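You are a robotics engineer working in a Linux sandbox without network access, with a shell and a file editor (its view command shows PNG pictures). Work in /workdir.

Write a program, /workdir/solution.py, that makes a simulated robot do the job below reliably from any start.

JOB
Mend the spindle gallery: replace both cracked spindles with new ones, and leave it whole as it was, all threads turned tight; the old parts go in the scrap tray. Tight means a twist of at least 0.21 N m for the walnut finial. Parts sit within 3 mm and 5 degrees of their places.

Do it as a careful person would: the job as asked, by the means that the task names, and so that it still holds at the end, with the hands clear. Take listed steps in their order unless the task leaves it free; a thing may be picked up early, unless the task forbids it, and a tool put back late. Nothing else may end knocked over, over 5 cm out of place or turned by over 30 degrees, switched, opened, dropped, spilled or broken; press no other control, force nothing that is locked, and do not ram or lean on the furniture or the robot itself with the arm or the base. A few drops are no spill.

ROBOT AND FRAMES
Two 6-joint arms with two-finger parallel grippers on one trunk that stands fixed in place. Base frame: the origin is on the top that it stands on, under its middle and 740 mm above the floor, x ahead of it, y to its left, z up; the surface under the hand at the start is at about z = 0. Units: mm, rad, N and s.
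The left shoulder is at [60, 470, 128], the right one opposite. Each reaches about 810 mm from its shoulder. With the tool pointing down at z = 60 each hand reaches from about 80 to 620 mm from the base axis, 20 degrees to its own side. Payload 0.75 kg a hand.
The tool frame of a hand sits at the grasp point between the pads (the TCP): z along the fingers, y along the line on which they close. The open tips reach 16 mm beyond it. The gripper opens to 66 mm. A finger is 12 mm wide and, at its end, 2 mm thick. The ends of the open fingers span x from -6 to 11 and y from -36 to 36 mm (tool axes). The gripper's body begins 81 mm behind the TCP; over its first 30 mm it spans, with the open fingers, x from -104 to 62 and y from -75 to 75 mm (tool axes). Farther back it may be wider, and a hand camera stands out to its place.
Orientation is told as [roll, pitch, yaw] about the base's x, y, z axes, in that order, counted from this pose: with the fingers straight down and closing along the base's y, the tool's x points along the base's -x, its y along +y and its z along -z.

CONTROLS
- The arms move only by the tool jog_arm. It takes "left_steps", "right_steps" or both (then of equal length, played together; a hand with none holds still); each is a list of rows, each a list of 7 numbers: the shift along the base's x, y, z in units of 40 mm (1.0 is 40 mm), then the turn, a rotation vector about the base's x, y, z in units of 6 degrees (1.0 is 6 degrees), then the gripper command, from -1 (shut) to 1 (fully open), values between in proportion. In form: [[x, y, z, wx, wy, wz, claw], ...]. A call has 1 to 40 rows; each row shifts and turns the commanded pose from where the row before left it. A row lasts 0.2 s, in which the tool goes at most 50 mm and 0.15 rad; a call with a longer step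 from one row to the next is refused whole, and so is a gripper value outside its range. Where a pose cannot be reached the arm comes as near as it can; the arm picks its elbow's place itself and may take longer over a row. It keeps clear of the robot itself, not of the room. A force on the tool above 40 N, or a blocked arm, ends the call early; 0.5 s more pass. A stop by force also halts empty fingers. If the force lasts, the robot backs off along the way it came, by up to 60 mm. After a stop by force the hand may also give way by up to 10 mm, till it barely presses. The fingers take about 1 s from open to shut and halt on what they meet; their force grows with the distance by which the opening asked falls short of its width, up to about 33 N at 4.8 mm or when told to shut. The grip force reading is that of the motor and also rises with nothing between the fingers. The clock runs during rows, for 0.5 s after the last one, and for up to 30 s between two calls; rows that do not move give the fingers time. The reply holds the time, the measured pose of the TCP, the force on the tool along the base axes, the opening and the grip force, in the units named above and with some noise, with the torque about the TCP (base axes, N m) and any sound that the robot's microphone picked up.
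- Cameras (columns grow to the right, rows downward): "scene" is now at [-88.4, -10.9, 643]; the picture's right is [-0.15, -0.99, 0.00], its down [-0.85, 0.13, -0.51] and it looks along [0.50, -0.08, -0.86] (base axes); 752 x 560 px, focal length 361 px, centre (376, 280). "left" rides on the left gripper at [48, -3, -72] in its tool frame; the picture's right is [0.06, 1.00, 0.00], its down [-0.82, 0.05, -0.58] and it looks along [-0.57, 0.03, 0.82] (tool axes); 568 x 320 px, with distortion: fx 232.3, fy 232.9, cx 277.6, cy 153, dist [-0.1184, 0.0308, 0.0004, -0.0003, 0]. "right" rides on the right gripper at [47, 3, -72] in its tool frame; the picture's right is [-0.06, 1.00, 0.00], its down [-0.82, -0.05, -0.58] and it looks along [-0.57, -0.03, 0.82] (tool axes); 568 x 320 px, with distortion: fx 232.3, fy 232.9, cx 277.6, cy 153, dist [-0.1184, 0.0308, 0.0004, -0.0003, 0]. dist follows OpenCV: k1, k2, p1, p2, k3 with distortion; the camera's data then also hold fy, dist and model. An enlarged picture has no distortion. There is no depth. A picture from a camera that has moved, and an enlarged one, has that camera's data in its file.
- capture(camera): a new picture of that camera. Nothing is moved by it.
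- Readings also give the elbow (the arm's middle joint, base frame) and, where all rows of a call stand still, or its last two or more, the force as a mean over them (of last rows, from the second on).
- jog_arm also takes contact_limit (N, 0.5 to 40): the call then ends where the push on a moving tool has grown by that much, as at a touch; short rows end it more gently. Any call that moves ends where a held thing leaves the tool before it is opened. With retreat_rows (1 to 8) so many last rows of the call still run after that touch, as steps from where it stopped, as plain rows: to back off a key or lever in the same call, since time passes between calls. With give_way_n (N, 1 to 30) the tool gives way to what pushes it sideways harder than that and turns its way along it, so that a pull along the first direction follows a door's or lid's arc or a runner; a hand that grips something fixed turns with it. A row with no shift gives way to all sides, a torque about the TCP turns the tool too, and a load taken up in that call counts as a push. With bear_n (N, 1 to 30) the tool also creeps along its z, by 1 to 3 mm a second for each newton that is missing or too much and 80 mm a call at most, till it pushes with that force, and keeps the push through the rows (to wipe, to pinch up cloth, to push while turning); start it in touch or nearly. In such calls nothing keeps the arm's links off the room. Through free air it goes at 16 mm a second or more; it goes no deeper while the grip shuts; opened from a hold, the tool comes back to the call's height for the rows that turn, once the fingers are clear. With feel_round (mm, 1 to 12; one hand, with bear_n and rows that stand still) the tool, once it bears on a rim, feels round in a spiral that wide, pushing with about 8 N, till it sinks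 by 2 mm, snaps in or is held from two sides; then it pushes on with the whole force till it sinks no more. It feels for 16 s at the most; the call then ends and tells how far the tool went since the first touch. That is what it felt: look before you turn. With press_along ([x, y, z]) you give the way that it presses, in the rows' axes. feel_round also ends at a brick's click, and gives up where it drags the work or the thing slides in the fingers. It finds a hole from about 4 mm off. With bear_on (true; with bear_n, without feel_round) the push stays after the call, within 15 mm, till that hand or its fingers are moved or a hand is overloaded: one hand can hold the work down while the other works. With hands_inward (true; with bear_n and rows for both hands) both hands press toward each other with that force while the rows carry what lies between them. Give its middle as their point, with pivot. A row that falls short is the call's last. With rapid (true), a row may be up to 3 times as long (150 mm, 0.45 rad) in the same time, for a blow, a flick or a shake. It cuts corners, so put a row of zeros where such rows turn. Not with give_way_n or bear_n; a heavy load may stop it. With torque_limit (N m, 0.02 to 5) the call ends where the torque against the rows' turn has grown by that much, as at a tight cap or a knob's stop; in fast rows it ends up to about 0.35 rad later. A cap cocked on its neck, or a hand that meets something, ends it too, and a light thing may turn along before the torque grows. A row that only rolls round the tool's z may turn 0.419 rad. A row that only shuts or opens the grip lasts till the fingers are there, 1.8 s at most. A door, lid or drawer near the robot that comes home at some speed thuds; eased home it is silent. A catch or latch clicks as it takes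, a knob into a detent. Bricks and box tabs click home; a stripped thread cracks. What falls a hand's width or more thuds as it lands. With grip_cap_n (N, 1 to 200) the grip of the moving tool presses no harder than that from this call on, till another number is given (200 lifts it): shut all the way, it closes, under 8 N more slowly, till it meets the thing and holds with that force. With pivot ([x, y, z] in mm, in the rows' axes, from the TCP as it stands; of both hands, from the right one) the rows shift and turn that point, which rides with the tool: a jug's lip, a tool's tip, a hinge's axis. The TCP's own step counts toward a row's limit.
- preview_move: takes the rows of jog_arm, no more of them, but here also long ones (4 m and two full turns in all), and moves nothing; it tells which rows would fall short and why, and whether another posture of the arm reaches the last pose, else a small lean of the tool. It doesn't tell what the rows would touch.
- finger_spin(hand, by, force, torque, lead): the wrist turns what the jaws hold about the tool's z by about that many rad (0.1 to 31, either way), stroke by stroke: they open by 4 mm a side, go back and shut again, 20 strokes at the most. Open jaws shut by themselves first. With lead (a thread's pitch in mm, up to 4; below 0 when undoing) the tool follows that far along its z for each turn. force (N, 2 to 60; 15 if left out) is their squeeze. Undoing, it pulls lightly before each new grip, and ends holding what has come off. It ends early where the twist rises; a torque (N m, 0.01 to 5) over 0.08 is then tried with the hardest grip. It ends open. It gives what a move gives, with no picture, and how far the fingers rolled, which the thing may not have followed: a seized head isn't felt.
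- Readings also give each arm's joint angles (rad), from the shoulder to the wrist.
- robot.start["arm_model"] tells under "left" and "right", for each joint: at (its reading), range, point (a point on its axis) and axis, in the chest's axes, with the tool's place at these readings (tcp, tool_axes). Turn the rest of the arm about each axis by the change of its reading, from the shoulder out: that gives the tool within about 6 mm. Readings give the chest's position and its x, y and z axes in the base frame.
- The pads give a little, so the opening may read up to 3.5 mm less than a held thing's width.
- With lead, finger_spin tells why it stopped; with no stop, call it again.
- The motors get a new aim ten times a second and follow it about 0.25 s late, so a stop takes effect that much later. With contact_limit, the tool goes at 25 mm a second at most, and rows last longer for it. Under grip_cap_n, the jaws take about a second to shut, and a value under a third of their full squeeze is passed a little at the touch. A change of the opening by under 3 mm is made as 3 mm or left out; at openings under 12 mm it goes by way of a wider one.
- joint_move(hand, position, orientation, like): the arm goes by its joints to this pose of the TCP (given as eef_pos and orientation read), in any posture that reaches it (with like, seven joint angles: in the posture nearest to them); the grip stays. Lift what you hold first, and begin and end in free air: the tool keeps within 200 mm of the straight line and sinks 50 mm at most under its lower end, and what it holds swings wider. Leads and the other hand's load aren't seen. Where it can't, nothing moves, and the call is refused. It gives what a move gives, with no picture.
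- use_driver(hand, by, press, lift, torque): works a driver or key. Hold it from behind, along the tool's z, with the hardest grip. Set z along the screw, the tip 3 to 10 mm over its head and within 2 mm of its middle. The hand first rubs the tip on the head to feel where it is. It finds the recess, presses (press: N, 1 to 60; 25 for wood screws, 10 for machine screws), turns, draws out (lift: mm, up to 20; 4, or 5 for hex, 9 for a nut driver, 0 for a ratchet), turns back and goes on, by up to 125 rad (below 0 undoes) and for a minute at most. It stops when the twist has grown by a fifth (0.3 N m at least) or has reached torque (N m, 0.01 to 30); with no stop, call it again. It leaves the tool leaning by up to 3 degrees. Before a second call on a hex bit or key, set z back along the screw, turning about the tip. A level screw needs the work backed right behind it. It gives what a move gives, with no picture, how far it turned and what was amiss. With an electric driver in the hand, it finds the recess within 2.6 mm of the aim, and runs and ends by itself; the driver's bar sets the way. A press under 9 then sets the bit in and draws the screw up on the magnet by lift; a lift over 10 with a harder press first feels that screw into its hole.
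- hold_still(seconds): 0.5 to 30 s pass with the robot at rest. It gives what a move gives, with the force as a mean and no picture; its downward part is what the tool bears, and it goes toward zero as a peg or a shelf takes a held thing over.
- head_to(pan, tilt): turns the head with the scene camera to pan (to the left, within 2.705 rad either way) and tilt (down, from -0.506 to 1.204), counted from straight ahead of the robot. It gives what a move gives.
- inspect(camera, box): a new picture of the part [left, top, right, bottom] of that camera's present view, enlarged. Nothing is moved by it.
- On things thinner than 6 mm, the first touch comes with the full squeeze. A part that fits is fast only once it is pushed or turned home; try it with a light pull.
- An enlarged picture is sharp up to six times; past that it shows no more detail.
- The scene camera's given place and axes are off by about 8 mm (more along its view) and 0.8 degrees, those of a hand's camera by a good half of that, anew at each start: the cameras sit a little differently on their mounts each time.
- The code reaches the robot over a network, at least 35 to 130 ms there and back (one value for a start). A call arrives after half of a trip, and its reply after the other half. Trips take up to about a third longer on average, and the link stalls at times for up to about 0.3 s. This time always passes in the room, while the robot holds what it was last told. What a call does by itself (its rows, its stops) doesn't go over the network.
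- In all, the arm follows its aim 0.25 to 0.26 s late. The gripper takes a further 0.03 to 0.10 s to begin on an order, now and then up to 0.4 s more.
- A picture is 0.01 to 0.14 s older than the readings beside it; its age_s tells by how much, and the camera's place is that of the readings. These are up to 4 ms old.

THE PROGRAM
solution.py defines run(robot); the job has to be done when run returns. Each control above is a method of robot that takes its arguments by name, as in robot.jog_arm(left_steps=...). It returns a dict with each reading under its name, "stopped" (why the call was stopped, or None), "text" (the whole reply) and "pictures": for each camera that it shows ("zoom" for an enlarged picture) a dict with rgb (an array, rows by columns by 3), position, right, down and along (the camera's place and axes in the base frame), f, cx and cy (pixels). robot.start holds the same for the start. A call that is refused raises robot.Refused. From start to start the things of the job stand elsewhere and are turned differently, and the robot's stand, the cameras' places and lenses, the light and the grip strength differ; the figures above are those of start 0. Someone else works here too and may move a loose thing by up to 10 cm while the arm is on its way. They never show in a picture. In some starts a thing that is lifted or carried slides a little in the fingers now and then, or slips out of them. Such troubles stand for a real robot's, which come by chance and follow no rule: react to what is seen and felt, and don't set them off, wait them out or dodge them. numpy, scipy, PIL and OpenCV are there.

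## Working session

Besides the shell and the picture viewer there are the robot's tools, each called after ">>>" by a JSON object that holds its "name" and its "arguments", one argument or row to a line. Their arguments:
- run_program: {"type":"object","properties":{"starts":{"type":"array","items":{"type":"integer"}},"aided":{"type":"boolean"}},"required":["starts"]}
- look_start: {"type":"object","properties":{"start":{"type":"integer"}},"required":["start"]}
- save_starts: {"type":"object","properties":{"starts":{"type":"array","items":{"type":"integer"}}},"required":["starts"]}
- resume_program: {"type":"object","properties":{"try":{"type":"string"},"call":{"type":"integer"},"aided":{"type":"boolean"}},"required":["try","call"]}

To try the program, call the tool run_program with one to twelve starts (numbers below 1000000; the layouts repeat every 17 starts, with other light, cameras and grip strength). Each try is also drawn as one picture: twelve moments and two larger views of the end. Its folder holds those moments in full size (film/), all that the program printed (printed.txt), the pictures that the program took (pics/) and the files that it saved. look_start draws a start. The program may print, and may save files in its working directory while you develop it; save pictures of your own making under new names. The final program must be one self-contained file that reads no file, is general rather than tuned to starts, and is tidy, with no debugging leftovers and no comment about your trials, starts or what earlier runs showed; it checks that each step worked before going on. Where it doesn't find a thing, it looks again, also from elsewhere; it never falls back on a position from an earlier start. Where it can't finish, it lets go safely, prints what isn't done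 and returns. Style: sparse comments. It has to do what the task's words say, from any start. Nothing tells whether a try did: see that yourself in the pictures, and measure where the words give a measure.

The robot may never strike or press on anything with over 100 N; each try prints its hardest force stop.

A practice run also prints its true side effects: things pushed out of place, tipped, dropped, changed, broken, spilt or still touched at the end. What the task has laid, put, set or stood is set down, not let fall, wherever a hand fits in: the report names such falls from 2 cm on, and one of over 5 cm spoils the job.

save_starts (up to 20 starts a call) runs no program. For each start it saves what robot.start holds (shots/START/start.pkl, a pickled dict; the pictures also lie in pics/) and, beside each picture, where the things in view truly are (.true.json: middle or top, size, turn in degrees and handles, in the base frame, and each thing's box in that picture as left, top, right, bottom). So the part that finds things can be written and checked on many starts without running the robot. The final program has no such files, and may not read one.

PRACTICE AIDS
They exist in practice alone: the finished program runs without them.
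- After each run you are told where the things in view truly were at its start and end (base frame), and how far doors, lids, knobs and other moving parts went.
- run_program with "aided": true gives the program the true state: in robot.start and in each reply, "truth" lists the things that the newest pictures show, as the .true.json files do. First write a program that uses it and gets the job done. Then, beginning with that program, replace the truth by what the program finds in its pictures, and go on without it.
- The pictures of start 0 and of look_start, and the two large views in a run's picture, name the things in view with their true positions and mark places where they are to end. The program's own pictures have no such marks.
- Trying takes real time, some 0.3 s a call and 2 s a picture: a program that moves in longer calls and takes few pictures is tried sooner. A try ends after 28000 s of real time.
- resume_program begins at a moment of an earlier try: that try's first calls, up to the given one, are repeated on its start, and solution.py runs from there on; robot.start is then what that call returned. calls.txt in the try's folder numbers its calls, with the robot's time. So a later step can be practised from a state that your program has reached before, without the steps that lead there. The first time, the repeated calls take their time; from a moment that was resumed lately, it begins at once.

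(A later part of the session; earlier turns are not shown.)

```bash
cd /workdir; cat src/e_hand.py; sed -n 320,390p src/b_vision.py
```

```text
# ---------------------------------------------------------------- handling

WEIGHT = {"finial": 0.15, "handrail": 1.2, "spindle": 0.15, "gallery": 4.6}
OPENING = {"finial": 55, "handrail": 55, "spindle": 36}
PAD_MIDDLE, LOWEST_LEAN = 2.5, 36 * DEG


def grasp_at(p, yaw, lean=0.0, short=0.0):
    """The tool pose with the middle of the pads at p, or so much short of it."""
    return tool_pose(p, yaw, lean) @ pose([-PAD_MIDDLE, 0, -short])


def upright_at(in_hand, p, yaw):
    """The tool pose, with this yaw, that holds a round part upright at p."""
    back = inv(in_hand)
    return pose(p, yaw=yaw - tool_yaw(back)) @ back


def laid(part, in_hand):
    """The pose, over the origin, in which a part held that way is put down; and that in which it then rests."""
    tool = inv(in_hand)
    axis, lean = unit(np.cross(tool[:3, 2], -UP)), lean_of(tool)
    rest = np.pi / 2 * ((lean + 34 * DEG) // (np.pi / 2))
    down = np.clip(rest, lean - LOWEST_LEAN, lean + LOWEST_LEAN)
    return [on_bench(part, pose(R=turn(axis * angle))) for angle in (down, rest)]


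class Handler(Finder):
    """Taking, passing on and putting down."""

    def settle(self, arm, thing, goal, tolerance):
        """Correct the hand till the camera sees it at the pose that goal() gives."""
        for _ in range(3):
            self.find(arm, thing)
            miss = arm.hand.at - goal()[:3, 3]
            arm.home(goal(), tolerance)
            print("   miss", miss, arm.hand.at - goal()[:3, 3])  #D
            if np.linalg.norm(miss) < 3 * tolerance:
                break

    def reach_for(self, arm, thing, grasp, width, tolerance=1.0):
        self.park(self.other(arm))
        arm.grip(width)
        self.travel(arm, self.above(arm, grasp(), 100))
        self.find(arm, thing)
        arm.home(self.above(arm, grasp(), 41), 2.0, 12.0)
        self.find(arm, thing)
        arm.move(shifted(grasp(), UP * 25), grasp(), step=5.0)
        self.settle(arm, thing, grasp, tolerance)

    def shut_on(self, arm, thing, size):
        width = arm.grip(0)
        if not size - 5 < width < size + 2:
            arm.grip(size + 18)
            raise Trouble(f"the fingers closed to {width:.0f} mm at the {thing.name}")

    def take(self, arm, part, G, size):
        """Pick up a part; G is the tool's pose in the part's frame, size the part's width there."""
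        self.reach_for(arm, part, lambda: part.world @ G, OPENING[part.name], 0.7)
        self.shut_on(arm, part, size)
        self.own(arm, part)
        self.lift(arm, 135 if part.name == "spindle" else 42)

    def own(self, arm, part):
        """From now on the part rides in this hand; a spindle counts its held end as its top."""
        root = part.chain()[-1]
        if root in self.placed:
            self.belief.loosen(root, flat(1, 0.5))
        part.attach(arm.hand)
        if part.name == "spindle" and inv(part.T)[2, 3] < 40:
            part.T = part.T @ rolled(part, np.pi)
        self.forget(part)
        self.belief.reset(part, in_fingers(part, 1.0, 1.5, 0.7 * (part is self.rail)))
        arm.load = WEIGHT[part.name]

    def let_go(self, arm, part, width, parent, T):
        arm.press(0)
        arm.grip(width)
        self.disown(arm, part, parent, T)

    def disown(self, arm, part, parent, T):
        part.parent, part.T, arm.load = parent, T, 0.0
        self.belief.fix(part)
        if parent is None:
            self.placed = self.placed + [part]
        self.belief.loosen(part.chain()[-1], flat(1.5, 0.7 * (part is not self.finial or parent is not None)))

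    # ------------------------------------------------------------ from hand to hand

    def meetings(self, giver, part, grasps):
        """Poses at which one hand can hold a part out to the other, each with the grasp that this one takes."""
        taker, mine = self.other(giver), inv(part.T)
        toward = unit(taker.shoulder - giver.shoulder)
        hand = apply(mine, np.vstack(hand_parts(round(giver.width))))
        ways = []
        for rank, G, size in grasps:
            apart = unit(mine[:3, 2] - G[:3, 2])
            if apart @ mine[:3, 2] > 0.5 and cdist(hand, apply(G, np.vstack(hand_parts(60)))).min() > 14:
                side = unit(np.cross(apart, mine[:3, 2] + 0.01 * mine[:3, 0]))
                R = np.array([toward, -UP, np.cross(UP, toward)]).T @ np.array([apart, np.cross(side, apart), side])
                for angle in turns(0, 20):
                    M = pose(R=turn(toward * angle) @ R) @ pose(-(mine[:3, 3] + G[:3, 3]) / 2)
                    tools = np.array([M @ mine, M @ G])
                    if tools[:, 2, 2].max() < 0.1:
                        ways.append((rank + (tools[:, 2, 2] + 0.3 * tools[:, 2, 0]).sum() / 2, M, G, size))
        for _, M, G, size in sorted(ways, key=lambda way: way[0])[:150]:
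            for z, x, y in grid((240, 290, 400, 500), (250, 200, 320), (-40, 20, -100)):
                T = shifted(M, (x, y, z))
                q = taker.solve(T @ G, 12)
                if q is not None and abs(q[5]) < 2.8 and taker.solve(T @ G @ pose(-UP * 80), 12) is not None:
                    yield T @ mine, G, size

    def hand_over(self, giver, part, grasps):
        taker = self.other(giver)
        self.park(taker)
        T, G, size = self.choose(giver, self.meetings(giver, part, grasps), lambda T, *_: T, giver.width, (), 0, 30)
        print("   meet", T[:3, 3], T[:3, 2], (T @ part.T @ G)[:3, 2], G[:3, 3], G[:3, 2])  #D

        def grasp(short=0.0):
            return part.world @ G @ pose(-UP * short)

        self.travel(giver, T)
        self.check_hold(giver, part, 2, 3)
        taker.grip(60)
        self.travel(taker, grasp(80))
        self.find(taker, part)
        taker.move(grasp(30))
        self.find(taker, part)
        taker.move(grasp(), step=5)
        self.settle(taker, part, grasp, 1.5)
        self.shut_on(taker, part, size)
        giver.load = 0.0
        self.own(taker, part)
        giver.grip(giver.width + 28)
        giver.move(giver.hand.T @ pose(-UP * 45), step=6)
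        self.park(giver)

    # ------------------------------------------------------------ onto the bench

    def free_spots(self, arms, part, reserved):
        """Places for a part on bare bench top within reach of these arms, the best first."""
        things = [t for t in self.placed if t is not part] + list(reserved)
        low, tall = room_map(things, 3), room_map(things, 78)
        long = part is self.rail
        foot = grid(np.linspace(-150, 150, 21), (-16, 16), [0.0]) if long else np.zeros((0, 3))
        foot = np.vstack([foot, grid((-20, 20), (-40, 0, 40), [0.0])])
        body = grid(np.linspace(-95, 95, 5), np.linspace(-75, 75, 5), [0.0])
        centres = grid(np.arange(70, 520, 10.0), np.arange(-400, 400, 10.0), [0.0])
        out = (centres[:, None] - [arm.shoulder for arm in arms])[..., :2]
        reach = np.linalg.norm(out, axis=2)
        ok = ((reach > 260) & (reach < 410 + 100 * len(arms)) & (out[..., 0] > reach * np.cos(INWARD_LIMIT - 0.08))).all(1)
        centres, stretch = centres[ok], np.maximum(reach[ok] - 510, 0).sum(1)
        found = []
        for yaw in np.arange(0, 180, 10 if long else 30) * DEG:
            P, Q = (centres[:, None] + apply(pose(yaw=yaw), points) for points in (foot, body))
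            room = np.minimum(on_map(low, P).min(1), on_map(tall, Q).min(1) + 5)
            uv = self.plain.project(np.hstack([P, Q]))
            bare = (self.plain.read(self.bare, uv) / 255 * self.plain.sees(uv)).mean(1)
            cost = 0.3 * np.linalg.norm(centres - self.base.at, axis=1) + stretch - 6 * np.minimum(room, 45) - 600 * bare
            found += [(c, p, yaw) for c, p, r, g in zip(cost, centres, room, bare) if r > 14 and g > 0.6]
        return [pose(p, yaw=yaw) for _, p, yaw in sorted(found, key=lambda f: f[0])[:400]]

    def spot_for(self, arm, part, in_hand, user, reserved=()):
        """Where an arm can lay down a part that it holds that way, for the user arm to take up later."""
        down, rest = laid(part, in_hand)
        spots = [spot @ pose(yaw=k * np.pi) for spot in self.free_spots({arm, user}, part, reserved) for k in (0, 1)]
        if part is self.finial and tilt_of(rest) > 1:  # its top toward the arm, so that the next grasp can stand it up
            spots = [spot for spot in spots if (spot @ rest)[:3, 2] @ heading(user.azimuth(spot[:3, 3])) < -0.6]
        return self.choose(arm, [(spot,) for spot in spots], lambda spot: spot @ down @ inv(in_hand), 55, [part], 25, 15)[0]

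    def put_aside(self, arm, part, user, reserved=()):
        self.park(self.other(arm))
        spot = self.spot_for(arm, part, part.T, user, reserved)
        print("   spot", spot[:3, 3], yaw_of(spot) / DEG)  #D
        self.travel(arm, self.above(arm, spot @ laid(part, part.T)[0] @ inv(part.T), 40))
        self.belief.loosen(part, in_fingers(part, 2, 2))
        self.find(arm, part)
        down, rest = laid(part, part.T)
        arm.home(shifted(spot @ down @ inv(part.T), UP * 18), 1.5)
        touched = arm.touch_down(35)
        print("   down", part.at)  #D
        if not touched or apply(part.world, surface(part))[:, 2].min() > 14:
            raise Trouble(f"the {part.name} does not come down on the bench")
        spot = part.world @ inv(down)
        self.let_go(arm, part, 54, None, pose(spot[:3, 3] * [1, 1, 0], yaw=yaw_of(spot)) @ rest)
        self.belief.loosen(arm.hand, np.diag([0, 0.006, 0.006, 0, 0, 0]) ** 2)
        self.lift(arm, 45)
        if arm is user and tilt_of(down) < 3 * DEG:
            return self.find(arm, part)
        self.strays = self.strays + [part]
        if not self.examine(part):
            raise Trouble(f"the {part.name} has not stayed where it was put")
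                k = np.round(np.arctan2(o.normal[:, 1], o.normal[:, 0]) * 8 / np.pi).astype(int) % 8
                q = uv + moves
                u, v = np.moveaxis(np.clip(q, 0, o.view.size - 1).round().astype(int), -1, 0)
                score, count = score + np.where(o.view.sees(q), maps[k, v, u], 0.15).sum(1), count + len(uv)
            if widest < 1.5:
                return
            best = Z[np.argsort(0.002 * ((Z + self.z @ axes) ** 2).sum(1) - score / count)[:35]]
            self.step(axes @ best[:12].mean(0))
            cov = 0.85 * np.atleast_2d(np.cov(best.T)) + 0.1 * cov

    def refine(self):
        for reach in (4.0, 2.5, 1.5, 1.0):
            lines = self.outlines(5.0)
            for _ in range(2):
                rows = []
                for o in lines:
                    uv, J = o.jacobian(self.free)
                    rows.append(((J * o.normal[..., None]).sum(1) @ self.root, *o.search(uv, reach), o.owner))
                A, r, clear, self.owner = (np.concatenate(a) for a in zip(*rows))
                dz = 0 * self.z
                for _ in range(4):
                    w = clear / (1 + ((r - A @ dz) / (0.6 * reach)) ** 2) ** 2 / 1.5 ** 2
                    H = (A.T * w) @ A + np.eye(len(dz))
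                    dz = np.linalg.solve(H, (A.T * w) @ r - self.z)
                self.step(dz)
        per_mm = np.concatenate([o.view.f[0] / np.linalg.norm(o.placed(o.P) - o.view.camera.at, axis=1) for o in lines])
        self.hits = (np.abs(r - A @ dz) < np.maximum(1.2, 0.55 * per_mm)) & (clear > 0.2)
        return H

    def support(self, *things):
        """Number of the things' edge points that were found, and their share of those expected."""
        mine = np.isin(self.owner, [self.things.index(t) for t in things or self.things])
        return int(self.hits[mine].sum()), float(self.hits[mine].sum() / max(1, mine.sum()))

    def agrees(self, *things, least=0.5):
        """Whether the pictures show as much of these things as they should."""
        hits = self.hits[np.isin(self.owner, [self.things.index(t) for t in things])]
        return hits.sum() + 5 >= least * len(hits)


def sweep(view, patch, tint, places, count=6):
    """The likeliest poses for a tinted four-cornered patch. Each place is a yaw, with centres and their slopes."""
    patch, grey, maps = np.array(patch, float), view.tint("grey"), view.relief(4)
    ring = (patch + 30 * np.sign(patch)) * [1, 1, 0]
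    ring = np.linspace(ring, np.roll(ring, 1, 0), 4, endpoint=False).reshape(-1, 3)
    a, b = grid(np.linspace(0.1, 0.9, 5), np.linspace(0.2, 0.8, 3)).T
    inner = patch[0] + np.outer(a, patch[1] - patch[0]) + np.outer(b, patch[3] - patch[0])
    broad, found = cv2.blur(tint, (7, 7)), []

    def pixels(P):
        return view.project(c[:, None] + apply(pose(yaw=yaw), P) + slope[:, None, None] * P[:, :1] * UP)

    for yaw, c, slope in places:
        uv = view.project(c + UP * patch[:, 2].mean())
        keep = view.sees(uv) & (view.read(broad, uv) > 0.25)
        c, slope = c[keep], slope[keep]
        inside = view.read(tint, pixels(inner)).mean(1)
        c, slope, inside = c[inside > 0.45], slope[inside > 0.45], inside[inside > 0.45]
        corners = pixels(patch)
        side = np.roll(corners, -1, 1) - corners
        q = corners[:, :, None] + side[:, :, None] * np.linspace(0.08, 0.92, 7)[:, None]
        k = np.round(np.arctan2(side[..., 0], -side[..., 1]) * 8 / np.pi).astype(int)[..., None] % 8
        u, v = np.moveaxis(np.clip(q, 0, view.size - 1).round().astype(int), -1, 0)
        edges = np.where(view.sees(q), maps[k, v, u], 0.25).mean(2)
        bare = view.read(grey, pixels(ring)).mean(1) + c[:, 2] / 30
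        score = np.sqrt(inside) * (edges + 0.1).prod(1) ** 0.25 * (1 + ramp(bare, 0.2, 0.6))
        found += [(score[i], c[i], yaw, slope[i]) for i in np.argsort(-score)[:12]]
    best, top = [], max([f[0] for f in found], default=0)
    for score, c, yaw, slope in sorted(found, key=lambda f: -f[0]):
        if score > 0.7 * top and all(np.linalg.norm(c - T[:3, 3]) > 20 or abs(wrap(yaw - yaw_of(T))) > 0.3 for T in best):
            best.append(pose(c, turn(UP * yaw) @ turn([0, -np.arctan(slope), 0])))
```

```bash
cd /workdir; sed -n 1,330p src/f_job.py
```

```text
# ---------------------------------------------------------------- the job

FINIAL_GRIP, RAIL_GRIP, COLLAR_GRIP = 22.5, 20.0, 104.0
LEANS = [a * DEG for a in (0, 10, 20, 30, -10)]
ROLL_LIMIT = 2.85
PITCH, SURELY_ON, THREAD_LENGTH = 1.25, 6.9, 7.5
TIGHT = 0.37  # N m as the motors read it, friction included
MOST_STEPS, MOST_TROUBLES = 90, 8


class Repair(Handler):
    def __init__(self, robot):
        super().__init__(robot)
        self.cracked, self.spares, self.stud_arm = [], [], self.left
        self.home = np.eye(4)
        self.in_doubt, self.tight, self.done = True, False, False
        for arm in self.arms:
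            self.find_fingers(arm, robot.start["pictures"][arm.side])

    # ------------------------------------------------------------ what is where

    def back_off(self, arm):
        """Take the hand up and out of the way, with what it still holds."""
        for part in self.held(arm):
            if arm.width < 3:
                part.attach(None)
                self.belief.fix(part)
                arm.load = 0.0
                say("LOST", part.name, part.at, arm.hand.at)  #D
        if self.held(arm):
            self.unthread(arm)
        elif arm.claw == -1:
            arm.press(0)
            arm.grip(arm.width + 20)
        if not self.held(arm) and self.clearance(arm, arm.q) < 20:
            arm.move(arm.hand.T @ pose(-UP * 45), step=5.0, learn=False)
        if arm.hand.at[2] < 250:
            self.lift(arm, 270 - arm.hand.at[2])

    def take_stock(self):
        """Clear the hands away and see afresh where everything is."""
        arms = sorted(self.arms, key=lambda a: len(self.held(a)))
        for arm in arms:
            self.back_off(arm)
        self.park(*arms)
        self.overview()
        before = self.base.T
        for thing in [self.base, self.holder, self.tray, self.leaflet] + [p for p in self.parts if p.parent is None]:
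            if not self.locate(thing) and thing is not self.leaflet:
                raise Trouble(f"the {thing.name} is nowhere to be seen")
            if thing is self.base and np.linalg.norm(thing.at - before[:3, 3]) > 25:
                self.home = thing.T @ inv(before) @ self.home
        for part in self.strays:
            self.settle_stray(part)
        for arm in self.arms:
            for part in self.held(arm):
                self.check_hold(arm, part, 5, 12)
        self.in_doubt = False

    def settle_stray(self, part):
        """A part that has come to rest in its right place needs no picking up."""
        at = apply(inv(self.base.world), part.at) - UP * RAIL_TOP
        inside = apply(inv(self.tray.world), apply(part.world, surface(part)))
        if part is self.finial and np.linalg.norm(at - UP * 6) < 6:
            part.attach(self.base, self.base.world @ pose(UP * (RAIL_TOP + at[2])))
            self.belief.reset(part, spread(0, 0, 0, 1.5))
            self.forget(part)
        elif part in self.cracked and (np.abs(inside.mean(0)) < [60, 90, 30]).all() and inside[:, 2].max() < 45:
            part.attach(self.tray)
            self.belief.reset(part, flat(3, 2))
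            self.forget(part)

    def gallery_box(self):
        return apply(self.base.world, grid((-160, 160), (-50, 50), (0, 180)))

    def survey(self):
        """Measure the gallery, and find the two new spindles in their holder."""
        self.fit([self.view(around=self.gallery_box())], self.group(self.base))
        spares = [Node("spindle", pose((x, y, HOLDER_TOP - TENON)), SPINDLE, self.holder) for x, y in HOLDER_SLOTS]
        for view in self.views_of(apply(self.holder.world, grid((-100, 100), (-50, 50), (0, 130)))):
            self.fit([view], [self.holder])
            shares = {}
            for spare in spares:
                outline = Outline(view, [spare])
                offset, clear = outline.search(view.project(outline.placed(outline.P)), 2.0)
                shares[spare] = ((np.abs(offset) < 2.0) & (clear > 0.25)).sum() / max(40, len(offset))
            print("   spares", np.array(list(shares.values())))  #D
            best = sorted(spares, key=shares.get)[-2:]
            if shares[best[0]] > 0.55:
                break
        else:
            raise Trouble("there are no two new spindles to be seen")
        self.spares, self.parts = best, self.parts + best
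        self.fit([view], self.group(self.holder))
        arm = min(self.arms, key=lambda a: self.upright_reach(a, self.base.at))
        self.stud_arm = self.other(arm)
        if self.hover(self.gallery_box(), 250, arms=[arm]):
            self.look(arm, self.base)

    def find_cracked(self):
        """The two spindles that are greyer than the others."""
        for view in self.views_of(self.gallery_box()):
            self.fit([view], self.group(self.base))
            warmth = {}
            for spindle in self.spindles.values():
                P = apply(spindle.world, grid((-3, 0, 3), (-3, 0, 3), np.arange(30, 112, 6.0)))
                uv = view.project(P)
                seen = view.sees(uv) & ~hidden(P, view.camera.at, [t for t in self.group(self.base) if t is not spindle])
                if seen.sum() > 10:
                    r, _, b = view.read(view.smooth, uv[seen]).T + 4
                    warmth[spindle] = np.median(np.log(r / b))
            print("   warmth", np.array(list(warmth.values())))  #D
            order = sorted(warmth, key=warmth.get)
            if len(order) > 3 and np.argmax(np.diff([warmth[s] for s in order])) == 1:
                self.cracked = order[:2]
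                for spindle in self.cracked:
                    spindle.colour = "weathered"
                return
        raise Trouble("the cracked spindles cannot be told from the sound ones")

    def check_result(self):
        for view in self.views_of(self.gallery_box()):
            fit = self.fit([view], self.group(self.base))
            if fit and all(fit.agrees(part) for part in self.group(self.base)):
                self.done = True
                return self.park(*self.arms)
        raise Trouble("the gallery does not look whole")

    # ------------------------------------------------------------ the gallery

    def upright_reach(self, arm, p):
        """By how many mm the arm can work upright over the place p."""
        out = (p - arm.shoulder)[..., :2]
        reach = np.linalg.norm(out, axis=-1)
        inward = np.arccos(out[..., 0] / reach) - arm.error[0]
        return np.minimum(np.minimum(533 - reach, reach - 230), (INWARD_LIMIT - 0.015 - inward) * reach)

    def spare_reach(self, arm, shift=0.0):
        """By how many mm the work on a gallery shifted that way is within reach, with this arm at the stud."""
        slots = [x for x in SLOTS if self.spindles[x] in self.cracked and not self.swapped()]
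        return np.min([self.upright_reach(arm, self.base.at + shift)] +
                      [self.upright_reach(self.left, self.slot(x) + shift) + 110 for x in slots], axis=0)

    def carry_gallery(self, arm, shift, swing=0.0):
        """Take the whole gallery by its finial, or else its stud, and set it down a little further on."""
        base = self.base
        top, size = (UP * (RAIL_TOP + FINIAL_GRIP), 33) if self.finial.parent is base else (UP * (STUD_TOP + 8), 8)
        options = [(yaw, lean * DEG) for lean in (0, 8, 16, 24, 32) for yaw in turns(arm.azimuth(base.at))]
        options = [(yaw, lean) for yaw, lean in options
                   if arm.solve(grasp_at(base.at + shift + top + UP * 25, yaw + swing, lean), 8) is not None]
        option = self.choose(arm, options, lambda *o: grasp_at(base.at + top, *o), size + 22, [self.finial, base], 25, 3)
        self.reach_for(arm, base, lambda: grasp_at(base.at + top, *option), size + 22)
        self.shut_on(arm, base, size)
        start = arm.hand.T
        end = shifted(about(base.at, UP * swing) @ start, shift)
        try:
            arm.load = WEIGHT[base.name]
            arm.move(shifted(start, UP * 10), step=2.0, learn=False)
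            arm.move(shifted(end, UP * 10), step=4.0, learn=False)
            arm.move(end, step=1.5, learn=False)
        finally:
            arm.load = 0.0
            moved = arm.hand.T @ inv(start) @ shifted(base.T, top)
            base.T = pose(moved[:3, 3] * [1, 1, 0], yaw=yaw_of(moved))
            self.belief.loosen(base, flat(4, 3))
        arm.move(shifted(end, -UP * 2), step=1.5, learn=False)
        arm.grip(size + 25)
        self.lift(arm, 45)
        self.find(arm, base)
        print("   carried", shift, base.at, yaw_of(base.T) / DEG)  #D

    def free_shifts(self, shifts, swing=0.0):
        """Those of these shifts that take the gallery past everything else."""
        room = room_map([t for t in self.placed if t is not self.base], 3)
        outline = np.vstack([grid(np.linspace(-150, 150, 16), (-22, 22), [0.0]), grid((-126, -98, 98, 126), (-48, 48), [0.0])])
        gaps = [on_map(room, apply(self.base.world @ pose(yaw=k * swing), outline) + k * shifts[:, None]).min(1)
                for k in (0, 0.25, 0.5, 0.75, 1)]
        return shifts[np.min(gaps, axis=0) >= np.minimum(20, gaps[0] - 2)]

    def bring_within_reach(self):
        shifts = self.free_shifts(grid(np.arange(-160, 161, 5.0), np.arange(-160, 161, 5.0), [0.0]))
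        arms = self.arms if self.finial.parent is self.base else [self.stud_arm]
        ways = [(shift, arm) for arm in arms for shift in shifts[self.spare_reach(arm, shifts) > 25]]
        if not ways:
            raise Trouble("the gallery cannot be brought within reach")
        shift, self.stud_arm = min(ways, key=lambda way: np.linalg.norm(way[0]))
        if shift.any():
            self.carry_gallery(self.stud_arm, shift)

    def way_home(self):
        return self.home[:3, 3] - self.base.at, wrap(yaw_of(self.home) - yaw_of(self.base.T))

    def put_back(self):
        shift, swing = self.way_home()
        shifts = self.free_shifts(shift * np.linspace(0.85, 0.25, 7)[:, None], swing)
        if not len(shifts):
            raise Trouble("the gallery's way back is not free")
        self.carry_gallery(self.stud_arm, shifts[0], swing)

    # ------------------------------------------------------------ the finial

    def finial_grasp(self, arm, twist, offset=0.0):
        T = tool_pose(self.finial.at + UP * FINIAL_GRIP, arm.azimuth(self.finial.at))
        q = arm.solve(T)
        if q is None:
            raise OutOfReach("the finial is out of reach")
        return T @ pose(yaw=twist - arm.spin * q[5]) @ pose([-offset, 0, 0])

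    def finial_height(self):
        return apply(inv(self.base.world), self.finial.at)[2] - RAIL_TOP

    def regrip(self, arm, twist, offset=0.0):
        """Take the finial on its stud afresh, with the wrist at this angle."""
        if np.linalg.norm(arm.hand.at - self.finial.at - UP * FINIAL_GRIP) > 12:
            self.reach_for(arm, self.finial, lambda: self.finial_grasp(arm, 0.0, offset), 55)
        elif arm.claw == -1:
            arm.press(0)
            arm.grip(52)
        if abs(twist - arm.twist) > 0.05:
            arm.roll(twist - arm.twist, 0.4)
        self.belief.loosen(self.finial, spread(0, 0, 0, 0.1))
        self.belief.loosen(self.base, flat(1.0, 1.0))
        self.settle(arm, self.finial, lambda: self.finial_grasp(arm, twist, offset), 0.8)
        self.shut_on(arm, self.finial, 33)

    def stroke(self, arm, angle, step, torque, force=3.5):
        """Turn the finial on its stud, bearing down so that the gallery stays put."""
        arm.press(force)
        before = arm.twist
        stopped = arm.roll(angle, step, torque_limit=torque)
        self.finial.T = shifted(self.finial.T, UP * PITCH * (before - arm.twist) / (2 * np.pi))
        print("   stroke %.2f" % self.finial_height(), self.base.at, "%.1f" % (yaw_of(self.base.T) / DEG), arm.torque, "%.2f" % arm.twist)  #D
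        return stopped

    def comes_off(self, arm):
        """Pull a little, and see whether the finial leaves the gallery behind."""
        finial, base = self.finial, self.base
        arm.press(0)
        self.belief.loosen(finial, spread(0, 0, 0, 0.5))
        self.belief.loosen(base, flat(1.0, 1.0))
        self.find(arm, base)
        before, start, saved = self.finial_height(), arm.hand.T, self.belief.save()
        self.own(arm, finial)
        self.lift(arm, 8)
        rise = arm.hand.at[2] - start[2, 3]
        base.T = shifted(base.T, UP * rise / 2)
        self.belief.loosen(base, spread(1, 0.5, 1, 4))
        self.belief.loosen(finial, spread(0, 0, 0, 2))
        seen = self.look(arm, base)
        print("   pull", before, self.finial_height(), rise, base.at)  #D
        if seen and self.finial_height() > before + 3 and base.at[2] < 2:
            base.T = pose(base.at * [1, 1, 0], yaw=yaw_of(base.T))
            self.belief.reset(base, flat(1.5, 0.5))
            return True
        arm.load = 0.0
        arm.move(shifted(start, -UP * 4), step=2.0, learn=False)
        self.belief.restore(saved)
        return False

    def unscrew(self):
        arm = self.stud_arm
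        self.regrip(arm, 0.0, PAD_MIDDLE)
        self.stroke(arm, -1.0, 0.05, 0.6, 5)
        for _ in range(16):
            self.regrip(arm, ROLL_LIMIT)
            height = self.finial_height()
            last = height > SURELY_ON - 0.3
            angle = ROLL_LIMIT + arm.twist
            self.stroke(arm, -(angle if last else min(angle, (SURELY_ON - height) / PITCH * 2 * np.pi)), 0.3, 0.2)
            if last and self.comes_off(arm):
                return self.lift(arm, 20)
        raise Trouble("the finial does not come off")

    def set_finial_aside(self, arm):
        """Stand it on the bench, leaving room for the handrail."""
        rail, user, reserved = self.rail, self.stud_arm, []
        if rail.parent is self.base and not self.swapped():
            reserved = [Node(rail.name, self.spot_for(user, rail, inv(grasp_at(UP * RAIL_GRIP, 0.0)), user), RAIL)]
        self.put_aside(arm, self.finial, user, reserved)

    def lower_in(self, arm, part, seat, over, top, watch, depth=5.0, then=None):
        """Lower a held part past the height at which it meets its seat. over(h) holds it h above the seat."""
        lead = np.zeros(3)

        def offset():
            return part.at - apply(self.base.world, seat)

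        for attempt in range(8):
            for _ in range(3):
                arm.home(shifted(over(top + 2.5), lead), 0.45)
                watch()
                if np.hypot(*(offset() - lead)[:2]) < 0.6 and abs(offset()[2] - top - 2.5) < 1.5:
                    break
            before = offset()  #D
            arm.move(shifted(over(top - depth), lead), step=1.2, learn=False)
            if then:
                then(attempt)
            self.belief.loosen(part, in_fingers(part, 0.5, 0.7, 0.2))
            watch()
            miss = offset() * [1, 1, 0]
            print("   lower", part.name, top, attempt, before, offset(), "tilt %.1f" % (tilt_of(part.world) / DEG))  #D
            if offset()[2] < top - 1.8:
                return
            lead = lead - 0.6 * miss if np.linalg.norm(miss - lead) > 1 else 1.3 * heading(2.4 * attempt)
            self.unthread(arm)
            arm.move(shifted(arm.hand.T, UP * 4), step=2.0, learn=False)
        raise Trouble(f"the {part.name} does not go in")

    def unthread(self, arm):
        """Turn back a held finial that may have caught the thread."""
        stud = apply(self.base.world, UP * STUD_TOP)
        if self.finial in self.held(arm) and np.linalg.norm(self.finial.at - stud) < 8 and arm.twist > 0:
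            arm.roll(-ROLL_LIMIT - arm.twist, 0.3, torque_limit=0.3)

    def start_thread(self, arm):
        part = self.finial

        def over(height):
            p = apply(self.base.world, UP * (RAIL_TOP + height))
            q = arm.solve(upright_at(part.T, p, arm.azimuth(p)))
            if q is None:
                raise OutOfReach("the stud is out of reach")
            return upright_at(part.T, p, arm.azimuth(p) + ROLL_LIMIT + arm.spin * q[5])

        def first_turn(attempt):
            arm.press(min(4.0 + 2 * attempt, 9))
            arm.roll(ROLL_LIMIT - arm.twist, 0.2, torque_limit=0.2)
```

```bash
cd /workdir; sed -n 330,660p src/f_job.py; cat dev/hooks.py dev/drop.py dev/all.py dev/mk.py
```

```text
        self.park(self.other(arm))
        self.travel(arm, self.above(arm, over(10) @ pose([-30, 0, 0]), 40))
        self.belief.loosen(part, in_fingers(part, 1.5, 2))
        self.find(arm, self.base)
        if not self.well_held(part):
            return
        arm.move(self.above(arm, over(10), 15), over(16))
        self.lower_in(arm, part, UP * RAIL_TOP, over, STUD_TOP - RAIL_TOP, lambda: self.find(arm, self.base), 5, first_turn)
        truth(self.robot, "base", "finial")  #D
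        self.disown(arm, part, self.base, pose(UP * (RAIL_TOP + THREAD_LENGTH - PITCH * (arm.twist + ROLL_LIMIT) / (2 * np.pi))))
        self.belief.loosen(part, spread(0, 0, 0, 0.4))

    def screw_down(self):
        arm = self.stud_arm
        for _ in range(14):
            self.regrip(arm, -ROLL_LIMIT)
            stopped = self.stroke(arm, ROLL_LIMIT - arm.twist, 0.25 if self.finial_height() > 2 else 0.1, 0.13)
            if stopped and self.finial_height() < 1.5 and self.tighten(arm):
                self.tight = True
                return self.lift(arm, 45)
        raise Trouble("the finial does not come tight")

    def tighten(self, arm):
        """Turn on in small steps till the wrist feels the wanted twist, and open the fingers under that load."""
        self.regrip(arm, 0.0, PAD_MIDDLE)
        arm.press(5)
        for _ in range(40):
            arm.roll(0.04, 0.04)
            print("   twist %.2f" % arm.twist, arm.torque, arm.width)  #D
            if arm.torque[2] > TIGHT:
                arm.grip(60)
                arm.press(0)
                return True
        return False

    # ------------------------------------------------------------ the handrail

    def take_rail(self):
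        """Take it by its middle, the way round that spares the wrist at the gallery."""
        arm, rail = self.stud_arm, self.rail
        ends = sorted((0, np.pi), key=lambda a: abs(wrap(yaw_of(self.base.T) + a - arm.azimuth(self.base.at))))
        G, = self.choose(arm, [(grasp_at(UP * RAIL_GRIP, a),) for a in ends], lambda G: rail.world @ G, 55,
                         self.group(rail.chain()[-1]))
        self.take(arm, rail, G, 32)

    def seat_rail(self, arm):
        rail = self.rail

        def over(height, aside=0.0):
            return self.base.world @ pose([0, aside, RAIL_SEAT + height], yaw=end) @ inv(rail.T)

        def watch():
            self.belief.loosen(self.base, flat(0.5, 0.2))
            self.find(arm, self.base, more=[self.view(around=self.gallery_box())])

        end = np.pi * (abs(wrap(tool_yaw(self.base.world @ inv(rail.T)) - arm.azimuth(self.base.at))) > 2.7)
        self.park(self.other(arm))
        self.travel(arm, self.above(arm, over(30, 60 * np.sign(apply(inv(self.base.world), arm.shoulder)[1])), 20))
        self.belief.loosen(rail, in_fingers(rail, 2, 1.5, 0.3))
        self.find(arm, self.base)
        if not self.well_held(rail):
            return
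        arm.move(self.above(arm, over(30), 12), over(33))
        for top in (STUD_TOP - RAIL_SEAT, TENON):
            self.lower_in(arm, rail, UP * RAIL_SEAT, over, top, watch, 6)
        self.push_home(arm, rail, pose(UP * RAIL_SEAT, yaw=end), over, watch)
        truth(self.robot, "base", "handrail")  #D

    def push_home(self, arm, part, seat, over, watch):
        """Bring a part that has entered its seat all the way down, see that it is, and let go."""
        for force in (4, 8, 14):
            arm.move(over(-2), step=1.5, learn=False)
            arm.press(force)
            self.belief.loosen(part, in_fingers(part, 0.7, 0.7))
            watch()
            off = inv(self.base.world @ seat) @ part.world
            print("   home", part.name, off[:3, 3], tilt_of(off) / DEG)  #D
            if off[2, 3] < 2.2 and tilt_of(off) < (1.2 if part is self.rail else 4) * DEG:
                self.let_go(arm, part, OPENING[part.name], self.base, seat)
                return self.lift(arm, 45)
        raise Trouble(f"the {part.name} does not go all the way down")

    # ------------------------------------------------------------ the spindles

    def slot(self, x):
        return apply(self.base.world, [x, 0, BASE_TOP - TENON])

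    def empty_slots(self):
        filled = [p.T[0, 3] for p in self.parts if p.name == "spindle" and p.parent is self.base]
        return [x for x in SLOTS if x not in filled]

    def aslant_first(self, options):
        """Options that begin with a yaw; those go first from which the camera sees past the neighbouring spindles."""
        return sorted(options, key=lambda o: abs(wrap(o[0] - yaw_of(self.base.T), np.pi)) < 28 * DEG)

    def collar_grasp(self, foot, part, leans=LEANS):
        """The yaw and lean with which the left hand holds a spindle that stands there."""
        p = foot + UP * COLLAR_GRIP
        options = self.aslant_first([(yaw, lean) for lean in leans for yaw in turns(self.left.azimuth(p), 10)])
        return self.choose(self.left, options, lambda *o: grasp_at(p, *o), 36, [part], 30, 8)

    def pull(self, part, leans=LEANS):
        yaw, lean = self.collar_grasp(part.at, part, leans)
        self.take(self.left, part, grasp_at(UP * COLLAR_GRIP, yaw - yaw_of(part.world), lean), 18)

    def take_spare(self):
        """Take a new spindle with a lean that also suits the slot it is meant for."""
        part, leans = next(s for s in self.spares if s.parent is self.holder), list(LEANS)
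        while True:
            _, lean = self.collar_grasp(self.slot(self.empty_slots()[0]), part, leans)
            with contextlib.suppress(OutOfReach):
                self.collar_grasp(part.at, part, [lean])
                break
            leans.remove(lean)
        self.pull(part, [lean])

    def scrap(self, part):
        arm, tray = self.right, self.tray
        earlier = self.group(tray)[1:]

        def lying(across, end, height):
            T = tray.world @ pose([across, 0, 13.5 + height], yaw=end) @ LYING @ pose(-middle(part))
            return min((T @ pose(yaw=a) @ inv(part.T) for a in turns(0, 2)), key=lean_of)

        def free(*option):
            return all(s.distance(apply(lying(*option) @ part.T, surface(part))).min() > 1 for s in earlier)

        ends = sorted((-np.pi / 2, np.pi / 2), key=lambda a: abs(wrap(tool_yaw(lying(0, a, 0)) - arm.azimuth(tray.at))))
        options = ((x, end, h) for h in (0, 10, 20) for x in (-20, 20, -30, 30, 0) for end in ends if free(x, end, h))
        self.park(self.left)
        across, end, height = self.choose(arm, options, lying, 30, [part], 25, 5)
        self.travel(arm, lying(across, end, height + 80))
        self.belief.loosen(part, in_fingers(part, 2, 3))
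        self.find(arm, tray)
        arm.home(lying(across, end, height + 16), 1.5)
        self.find(arm, tray)
        arm.move(lying(across, end, height + 2), step=2.0, learn=False)
        print("   down", apply(inv(tray.world), apply(part.world, middle(part))))  #D
        self.let_go(arm, part, 30, tray, inv(tray.world) @ part.world)
        self.belief.loosen(part, flat(8, 5))
        self.lift(arm, 60)
        self.look(arm, tray)

    def insert(self, part):
        arm, x = self.left, self.empty_slots()[0]
        self.park(self.right)
        yaw, = self.choose(arm, self.aslant_first([(y,) for y in turns(arm.azimuth(self.slot(x)), 5)]),
                           lambda y: upright_at(part.T, self.slot(x), y), 36, [part], 30, 8)

        def over(height):
            return upright_at(part.T, self.slot(x) + UP * height, yaw)

        def watch():
            around = apply(part.world, grid((-45, 45), (-45, 45), (0, 20)))
            self.find(arm, self.base, around, [self.view(around=np.vstack([around, around + UP * 70]))])

        self.travel(arm, self.above(arm, over(TENON), 130))
        self.belief.loosen(part, in_fingers(part, 2, 2))
        self.find(arm, self.base)
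        arm.move(self.above(arm, over(TENON), 115), self.above(arm, over(TENON), 35))
        watch()
        arm.move(over(TENON + 15), over(TENON + 5))
        seat = pose([x, 0, BASE_TOP - TENON])
        self.lower_in(arm, part, seat[:3, 3], over, TENON, watch, 6)
        self.push_home(arm, part, seat, over, watch)

    # ------------------------------------------------------------ parts that lie or are held the wrong way

    def grasps(self, arm, part):
        """Ways for an arm to hold a part: a rank (0 suits its next use), the tool's pose in its frame, its width."""
        mine = arm is self.stud_arm
        if part is self.finial:
            return [(3 * (not mine) + abs(lean) / 30, tool_pose(middle(part), yaw, lean * DEG) @ pose(-UP * 6), 33)
                    for lean in (0, 15, 30, 52, -52, 70, -70, 90) for yaw in turns()]
        if part is self.rail:
            faces = zip((0, 4, 8, 4) if mine else (8, 0, 4, 0), range(4), (32, 18, 32, 18))
            return [(rank + abs(abs(x) - (0 if mine else 60)) / 60 + abs(lean) / 30,
                     rolled(part, k * np.pi / 2) @ grasp_at((x, 0, 9), end, lean * DEG, 11), size)
                    for rank, k, size in faces for x in (0, 60, -60, 105, -105) for end in (0, np.pi) for lean in (0, 18, -18, 34)]
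        ranks = {54: 2, 101.5: 1} if arm is self.left else {54: 0, 101.5: 1}
        kinds = [(rank + abs(slant) / 20, height, (90 + slant) * DEG * side, 7.5) for height, rank in ranks.items()
                 for slant in (0, 18, -18, 33, -33) for side in ((1, -1) if height > 54 else (1,))]
        if arm is self.left:
            kinds.append((0, COLLAR_GRIP, self.collar_grasp(self.slot(self.empty_slots()[0]), part)[1], 0))
        return [(rank, rolled(part, end) @ grasp_at(UP * height, yaw, lean, short), 18)
                for rank, height, lean, short in kinds for end in (0, np.pi) for yaw in turns()]

    def pick_up(self, part):
        ways = {arm: [] for arm in self.arms}
        for arm in self.arms:
            for rank, G, size in self.grasps(arm, part):
                T = part.world @ G
                if lean_of(T) < 42 * DEG and abs(T[2, 1]) < 0.3:
                    cost = rank + 0.5 * lean_of(T) + 3 * abs(T[2, 1]) + 0.05 * abs(wrap(tool_yaw(T) - arm.azimuth(part.at)))
                    ways[arm].append((cost, G, size))
            ways[arm].sort(key=lambda way: way[0])
        for arm in sorted((arm for arm in self.arms if ways[arm]), key=lambda arm: ways[arm][0][0]):
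            try:
                _, G, size = self.choose(arm, ways[arm], lambda _, G, size: part.world @ G, OPENING[part.name], [part], 25, 6)
            except OutOfReach:
                continue
            say("   pick", arm.side, part.name, G[:3, 3], G[:3, 2], "lean %.0f" % (lean_of(part.world @ G) / DEG))  #D
            return self.take(arm, part, G, size)
        self.make_room(part)

    def make_room(self, part):
        """Move the gallery away from a part that neither hand can get at."""
        at, base = apply(part.world, middle(part)), self.base
        shifts = self.free_shifts(np.array([size * heading(a) for size in (0, 30, 45, 60) for a in turns()]))
        shifts = shifts[self.upright_reach(self.stud_arm, base.at + shifts) > -30]
        gaps = base.distance(at - shifts)
        if not base.distance(at[None])[0] + 10 < gaps.max(initial=0) < 190:
            raise Trouble(f"neither hand can get at the {part.name}")
        say("   make room", shifts[gaps.argmax()], base.distance(at[None]), gaps.max())  #D
        self.carry_gallery(self.stud_arm, shifts[gaps.argmax()])
        self.in_doubt = True

    def pass_on(self, arm, part):
        self.hand_over(arm, part, self.grasps(self.other(arm), part))

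    # ------------------------------------------------------------ the order of work

    def swapped(self):
        return bool(self.cracked) and all(s.parent is self.tray for s in self.cracked) and not self.empty_slots()

    def well_held(self, part):
        """Whether the finial or the handrail sits straight enough in the fingers to go on the stud."""
        tool, (lean, offset) = inv(part.T), (6, 4) if part is self.finial else (12, 20)
        print("   held", part.name, "%.1f" % (lean_of(tool) / DEG), tool[:3, 3])  #D
        return lean_of(tool) < lean * DEG and np.hypot(*tool[:2, 3]) < offset

    def step_with(self, arm, part):
        """What is to be done with a part in this hand."""
        from_above = lean_of(inv(part.T)) < 50 * DEG
        due = self.swapped() and arm is self.stud_arm and self.spare_reach(arm) > 0 and self.well_held(part)
        if part is self.finial:
            return (self.start_thread if due and self.rail.parent is self.base else self.set_finial_aside), arm
        if part is self.rail and arm is self.stud_arm and from_above:
            return (self.seat_rail, arm) if due else (self.put_aside, arm, part, arm)
        if part in self.spares and arm is self.left and from_above:
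            return self.insert, part
        if part in self.cracked and arm is self.right:
            return self.scrap, part
        return self.pass_on, arm, part

    def next_step(self):
        """What is to be done next, as a method and its arguments."""
        base, rail, finial = self.base, self.rail, self.finial
        if self.in_doubt or not self.spares:
            return (self.take_stock if self.in_doubt else self.survey),
        for arm in self.arms:
            for part in self.held(arm):
                return self.step_with(arm, part)
        if self.strays:
            return self.pick_up, self.strays[0]
        if self.tight:
            shift, swing = self.way_home()
            return (self.put_back if np.linalg.norm(shift) > 30 or abs(swing) > 15 * DEG else self.check_result),
        if self.spare_reach(self.stud_arm) < (13 if finial.parent is base and not self.cracked else 0):
            return self.bring_within_reach,
        if not self.swapped():
            if finial.parent is base:
                return self.unscrew,
            if rail.parent is base:
                return self.take_rail,
            if not self.cracked:
                return self.find_cracked,
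            old = [s for s in self.cracked if s.parent is base]
            return (self.pull, old[0]) if old else (self.take_spare,)
        if rail.parent is not base:
            return self.take_rail,
        return (self.screw_down,) if finial.parent is base else (self.pick_up, finial)

    def undone(self):
        old = sum(s.parent is not self.tray for s in self.cracked) if self.cracked else 2
        points = {f"{old} cracked spindle(s) not in the scrap tray": old,
                  "new spindles not in the gallery": not self.spares or any(s.parent is not self.base for s in self.spares),
                  "handrail not on the gallery": self.rail.parent is not self.base,
                  "finial not screwed tight": not self.tight}
        return [point for point, open_ in points.items() if open_] or ["last check of the gallery and its place"]

    def give_up(self):
        """Put down what the hands hold, and take them away."""
        failures = Trouble, self.robot.Refused
        for arm in self.arms:
            with contextlib.suppress(*failures):
                self.back_off(arm)
                for part in self.held(arm):
                    self.put_aside(arm, part, arm)
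            with contextlib.suppress(*failures):
                for part in self.held(arm):
                    arm.touch_down(arm.hand.at[2])
                    self.let_go(arm, part, OPEN_WIDTH, None, part.world)
                self.back_off(arm)
                self.park(arm)
        print("Not done:", "; ".join(self.undone()))

    def work(self):
        troubles = 0
        for _ in range(MOST_STEPS):
            step, *arguments = self.next_step()
            print("STEP", step.__name__, self.robot.n)  #D
            checkpoint(self, "%03d_%s" % (self.robot.n, step.__name__))  #D
            try:
                step(*arguments)
            except (Trouble, self.robot.Refused) as trouble:
                print(f"{step.__name__}: {trouble}")
                say("TROUBLE", self.robot.n, step.__name__, trouble)  #D
                print(traceback.format_exc())  #D
                self.in_doubt, troubles = True, troubles + 1
            if self.done or troubles > MOST_TROUBLES:
                break
        if not self.done:
            say("GIVING UP", self.undone())  #D
            self.give_up()


def run(robot):
    Repair(robot).work()


# ---- development hooks
import pickle, time
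np.set_printoptions(precision=2, suppress=True, linewidth=220)
import builtins, os, traceback
QUIET=[os.getcwd().find('/workdir/dev')<0]
def say(*a): builtins.print(*a); print(*a) if QUIET[0] else None
def print(*a):
    if QUIET[0]:
        with open('log.txt','a') as f: builtins.print(*a,file=f)
    else: builtins.print(*a)
_N=[0]; _T0=time.process_time()
def _draw(view,things,blockers):
    im=view.rgb.copy(); im[view.blind]=im[view.blind]*0.7+np.array([0,0,60]); sc=1.5 if im.shape[1]<700 else 1.14
    im=cv2.resize(im,None,fx=sc,fy=sc,interpolation=cv2.INTER_CUBIC)
    o=Outline(view,things,blockers,5); uv=view.project(o.placed(o.P)); r,c=o.search(uv,1.0)
    for p,a,b in zip(uv,r,c):
        cv2.circle(im,tuple((((p+.5)*sc-.5)*16).round().astype(int)),12,(0,255,0) if abs(a)<1.2 and b>.25 else (255,0,255),-1,cv2.LINE_AA,4)
    return im
_init=Fit.__init__
def _fit(self,belief,views,things,blockers=(),coarse=True):
    _init(self,belief,views,things,blockers,coarse); _N[0]+=1
    names=sorted({t.name for t in things})
    print('  fit',_N[0],[v.camera.chain()[v.camera.name=='zoom'].name[:5]+'z'*(v.camera.name=='zoom') for v in views],' '.join('%s %d/%.2f'%(n[:7],*self.support(*[t for t in things if t.name==n])) for n in names),'z %.1f'%self.surprise)
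    for k,v in enumerate(views):
        im=_draw(v,things,blockers); cv2.putText(im,'%d'%_N[0],(5,22),0,.8,(255,255,0),2); cv2.imwrite('fit%03d_%d.jpg'%(_N[0],k),im[...,::-1])
Fit.__init__=_fit
def _short(r,side):
    return '%s F%s M%s w%.1f g%.0f t%.0f'%(np.array(r[side+'_eef_pos']),np.array(r[side+'_force']),np.array(r[side+'_torque']),r[side+'_width'],r[side+'_finger_force'],r['t'])
class Spy:
    def __init__(self,robot): self._r=robot; self.start=robot.start; self.Refused=robot.Refused; self.n=0; self.truth=robot.start.get('truth')
    def __getattr__(self,name):
        f=getattr(self._r,name)
        def g(**k):
            r=f(**k); self.n+=1
            if r.get('truth'): self.truth=r['truth']
            opts={a:b for a,b in k.items() if not a.endswith('steps')}
            if name not in('capture','inspect') and ((opts and name!='joint_move') or r['stopped'] or 'out of reach' in r['text'] or 'sound' in r['text'] or 'heard' in r['text']):
                side=k.get('hand') or ('left' if 'left_steps' in k else 'right')
                print(' #%d'%self.n,name,opts,_short(r,side),'|',r['stopped'],'|',[l for l in r['text'].split('\n') if not l.startswith(('stop','left_','right_','t:','chest','head pan','left joints','right joints'))])
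            return r
        return g
def truth(robot,*names):
    for t in robot.truth or []:
        if 'centre' in t and any(n in t['name'] for n in names): print('    TRUE',t['name'],t['centre'],t['yaw'],t['tilt'])
def show(n):
    T=n.world; print('    est ',n.name,T[:3,3],'yaw %.1f tilt %.1f'%(yaw_of(T)/DEG,tilt_of(T)/DEG))
import io
class _P(pickle.Pickler):
    def persistent_id(self,o):
        if isinstance(o,Spy): return ('robot',)
        if isinstance(o,type) and globals().get(o.__name__) is o and o.__module__==Spy.__module__: return ('class',o.__name__)
def _vget(v): return dict(pic=dict(rgb=cv2.imencode('.jpg',v.rgb,[cv2.IMWRITE_JPEG_QUALITY,92])[1],f=v.f[0],fy=v.f[1],cx=v.c[0]+.5,cy=v.c[1]+.5,dist=v.dist),camera=v.camera,blind=np.packbits(v.blind))
def _vset(v,d):
    if 'pic' not in d: return vars(v).update(d)
    v.__init__(dict(d['pic'],rgb=cv2.imdecode(d['pic']['rgb'],1)),d['camera']); v.blind=np.unpackbits(d['blind'])[:v.blind.size].reshape(v.blind.shape)>0
View.__getstate__=_vget; View.__setstate__=_vset
def checkpoint(b,name):
    with open('ck_%s.pkl'%name,'wb') as f: _P(f).dump((b,b.robot.n,_N[0]))
    print('CHECKPOINT',name,'call',b.robot.n)
def resume(robot,path):
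    class U(pickle.Unpickler):
        def persistent_load(self,p): return robot if p[0]=='robot' else globals()[p[1]]
    b,robot.n,_N[0]=U(open('/workdir/runs/'+path,'rb')).load(); return b
VERBOSE=[False]
_play=Arm.play
def play(self,path,*a,**k):
    r=_play(self,path,*a,**k)
    if VERBOSE[0]:
        print('      play n%d dq'%len(path),((self.q-path[-1])*1e3).round(1),'dx',(self.forward(self.q)[:3,3]-self.forward(path[-1])[:3,3]).round(1),'bias',(self.bias*1e3).round(1),'fr',self.friction.round(2))
    return r
Arm.play=play
def staged(b,*stages):
    try:
        for s in stages: s(b)
    except Exception as e:
        checkpoint(b,'crash'); print(traceback.format_exc()); say('FAILED',b.robot.n,repr(e),[l.split()[-1] for l in traceback.format_exc().split('\n') if ', in ' in l][1:])

Hole.facing=1
_resume=resume
def resume(robot,path):
    b=_resume(robot,path)
    if not hasattr(b,'strays'):
        b.strays=[]; b.cracked=getattr(b,"cracked",0) or []; b.home=shifted(b.base.T,-getattr(b,'carried',0)); b.in_doubt=b.done=False; b.tight=getattr(b,'tight',False)
        b.rail.shapes=list(RAIL); b.stud_arm=max(b.arms,key=lambda a:b.upright_reach(a,b.base.at))
        for x,s in list(b.spindles.items()):
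            if s in b.spares: b.spindles[x]=b.cracked[[k for k in b.spindles if b.spindles[k] in b.spares+b.cracked].index(x)]
    return b
_resume2=resume
def resume(robot,path):
    b=_resume2(robot,path); b.stand.shapes=list(STAND)
    if not hasattr(b,'first'): b.first=b.plain; b.news=None
    return b
Node.colour='oak'
_resume3=resume
def resume(robot,path):
    b=_resume3(robot,path); b.finial.colour,b.tray.colour,b.leaflet.colour='walnut','red','pale'
    for s in b.cracked: s.colour='weathered'
    return b

DROP={}
_say=say
def say(*a):
    if a[0] in('TROUBLE','GIVING UP','FAILED','DROP'): builtins.print(' '.join(str(x) for x in a)[:110])
    print(*a)
_own=Handler.own
def own(self,arm,part):
    first=not isinstance(part.parent,Hand) and part not in self.strays
    _own(self,arm,part); rng=DROP['rng']; kind='spare' if part in self.spares else part.name
    DROP['at']=None
    if first and DROP['left'] and rng.random()<DROP['p'].get(kind,0):
        DROP['at']=[arm,arm.hand.at,rng.uniform(25,125 if part.name=='spindle' else 75) if rng.random()<.6 else rng.uniform(100,260),kind]
Handler.own=own
_play2=Arm.play
def play2(self,path,*a,**k):
    at=DROP.get('at')
    if at and at[0] is self and self.load and self.claw==-1:
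        i=[i for i,q in enumerate(path) if np.linalg.norm(self.forward(q+self.error)[:3,3]-at[1])>at[2]]
        if i:
            _play2(self,path[:i[0]+1],*a,**k); DROP['at']=None; DROP['left']-=1; say('DROP',at[3],self.robot.n,self.hand.at.round())
            self.grip(self.width+DROP['rng'].uniform(5,9)); self.grip(0); return None
    return _play2(self,path,*a,**k)
Arm.play=play2
def run(robot):
    robot=Spy(robot); DROP.update(rng=np.random.default_rng(int(np.abs(robot.start['left_eef_pos']).sum()*10)),left=3,p=dict(finial=.3,handrail=.3,spindle=.3,spare=.3))
    b=Repair(robot); staged(b,Repair.work)

def run(robot):
    robot=Spy(robot); b=Repair(robot)
    staged(b,Repair.work)
import sys
sys.path.insert(0,'/workdir/dev')
from lib import source
src=source()
if len(sys.argv)==1: src=''.join(l for l in src.splitlines(True) if not l.rstrip().endswith('#D'))
open('/workdir/solution.py','w').write(src+''.join(open(f).read() for f in sys.argv[1:]))
```

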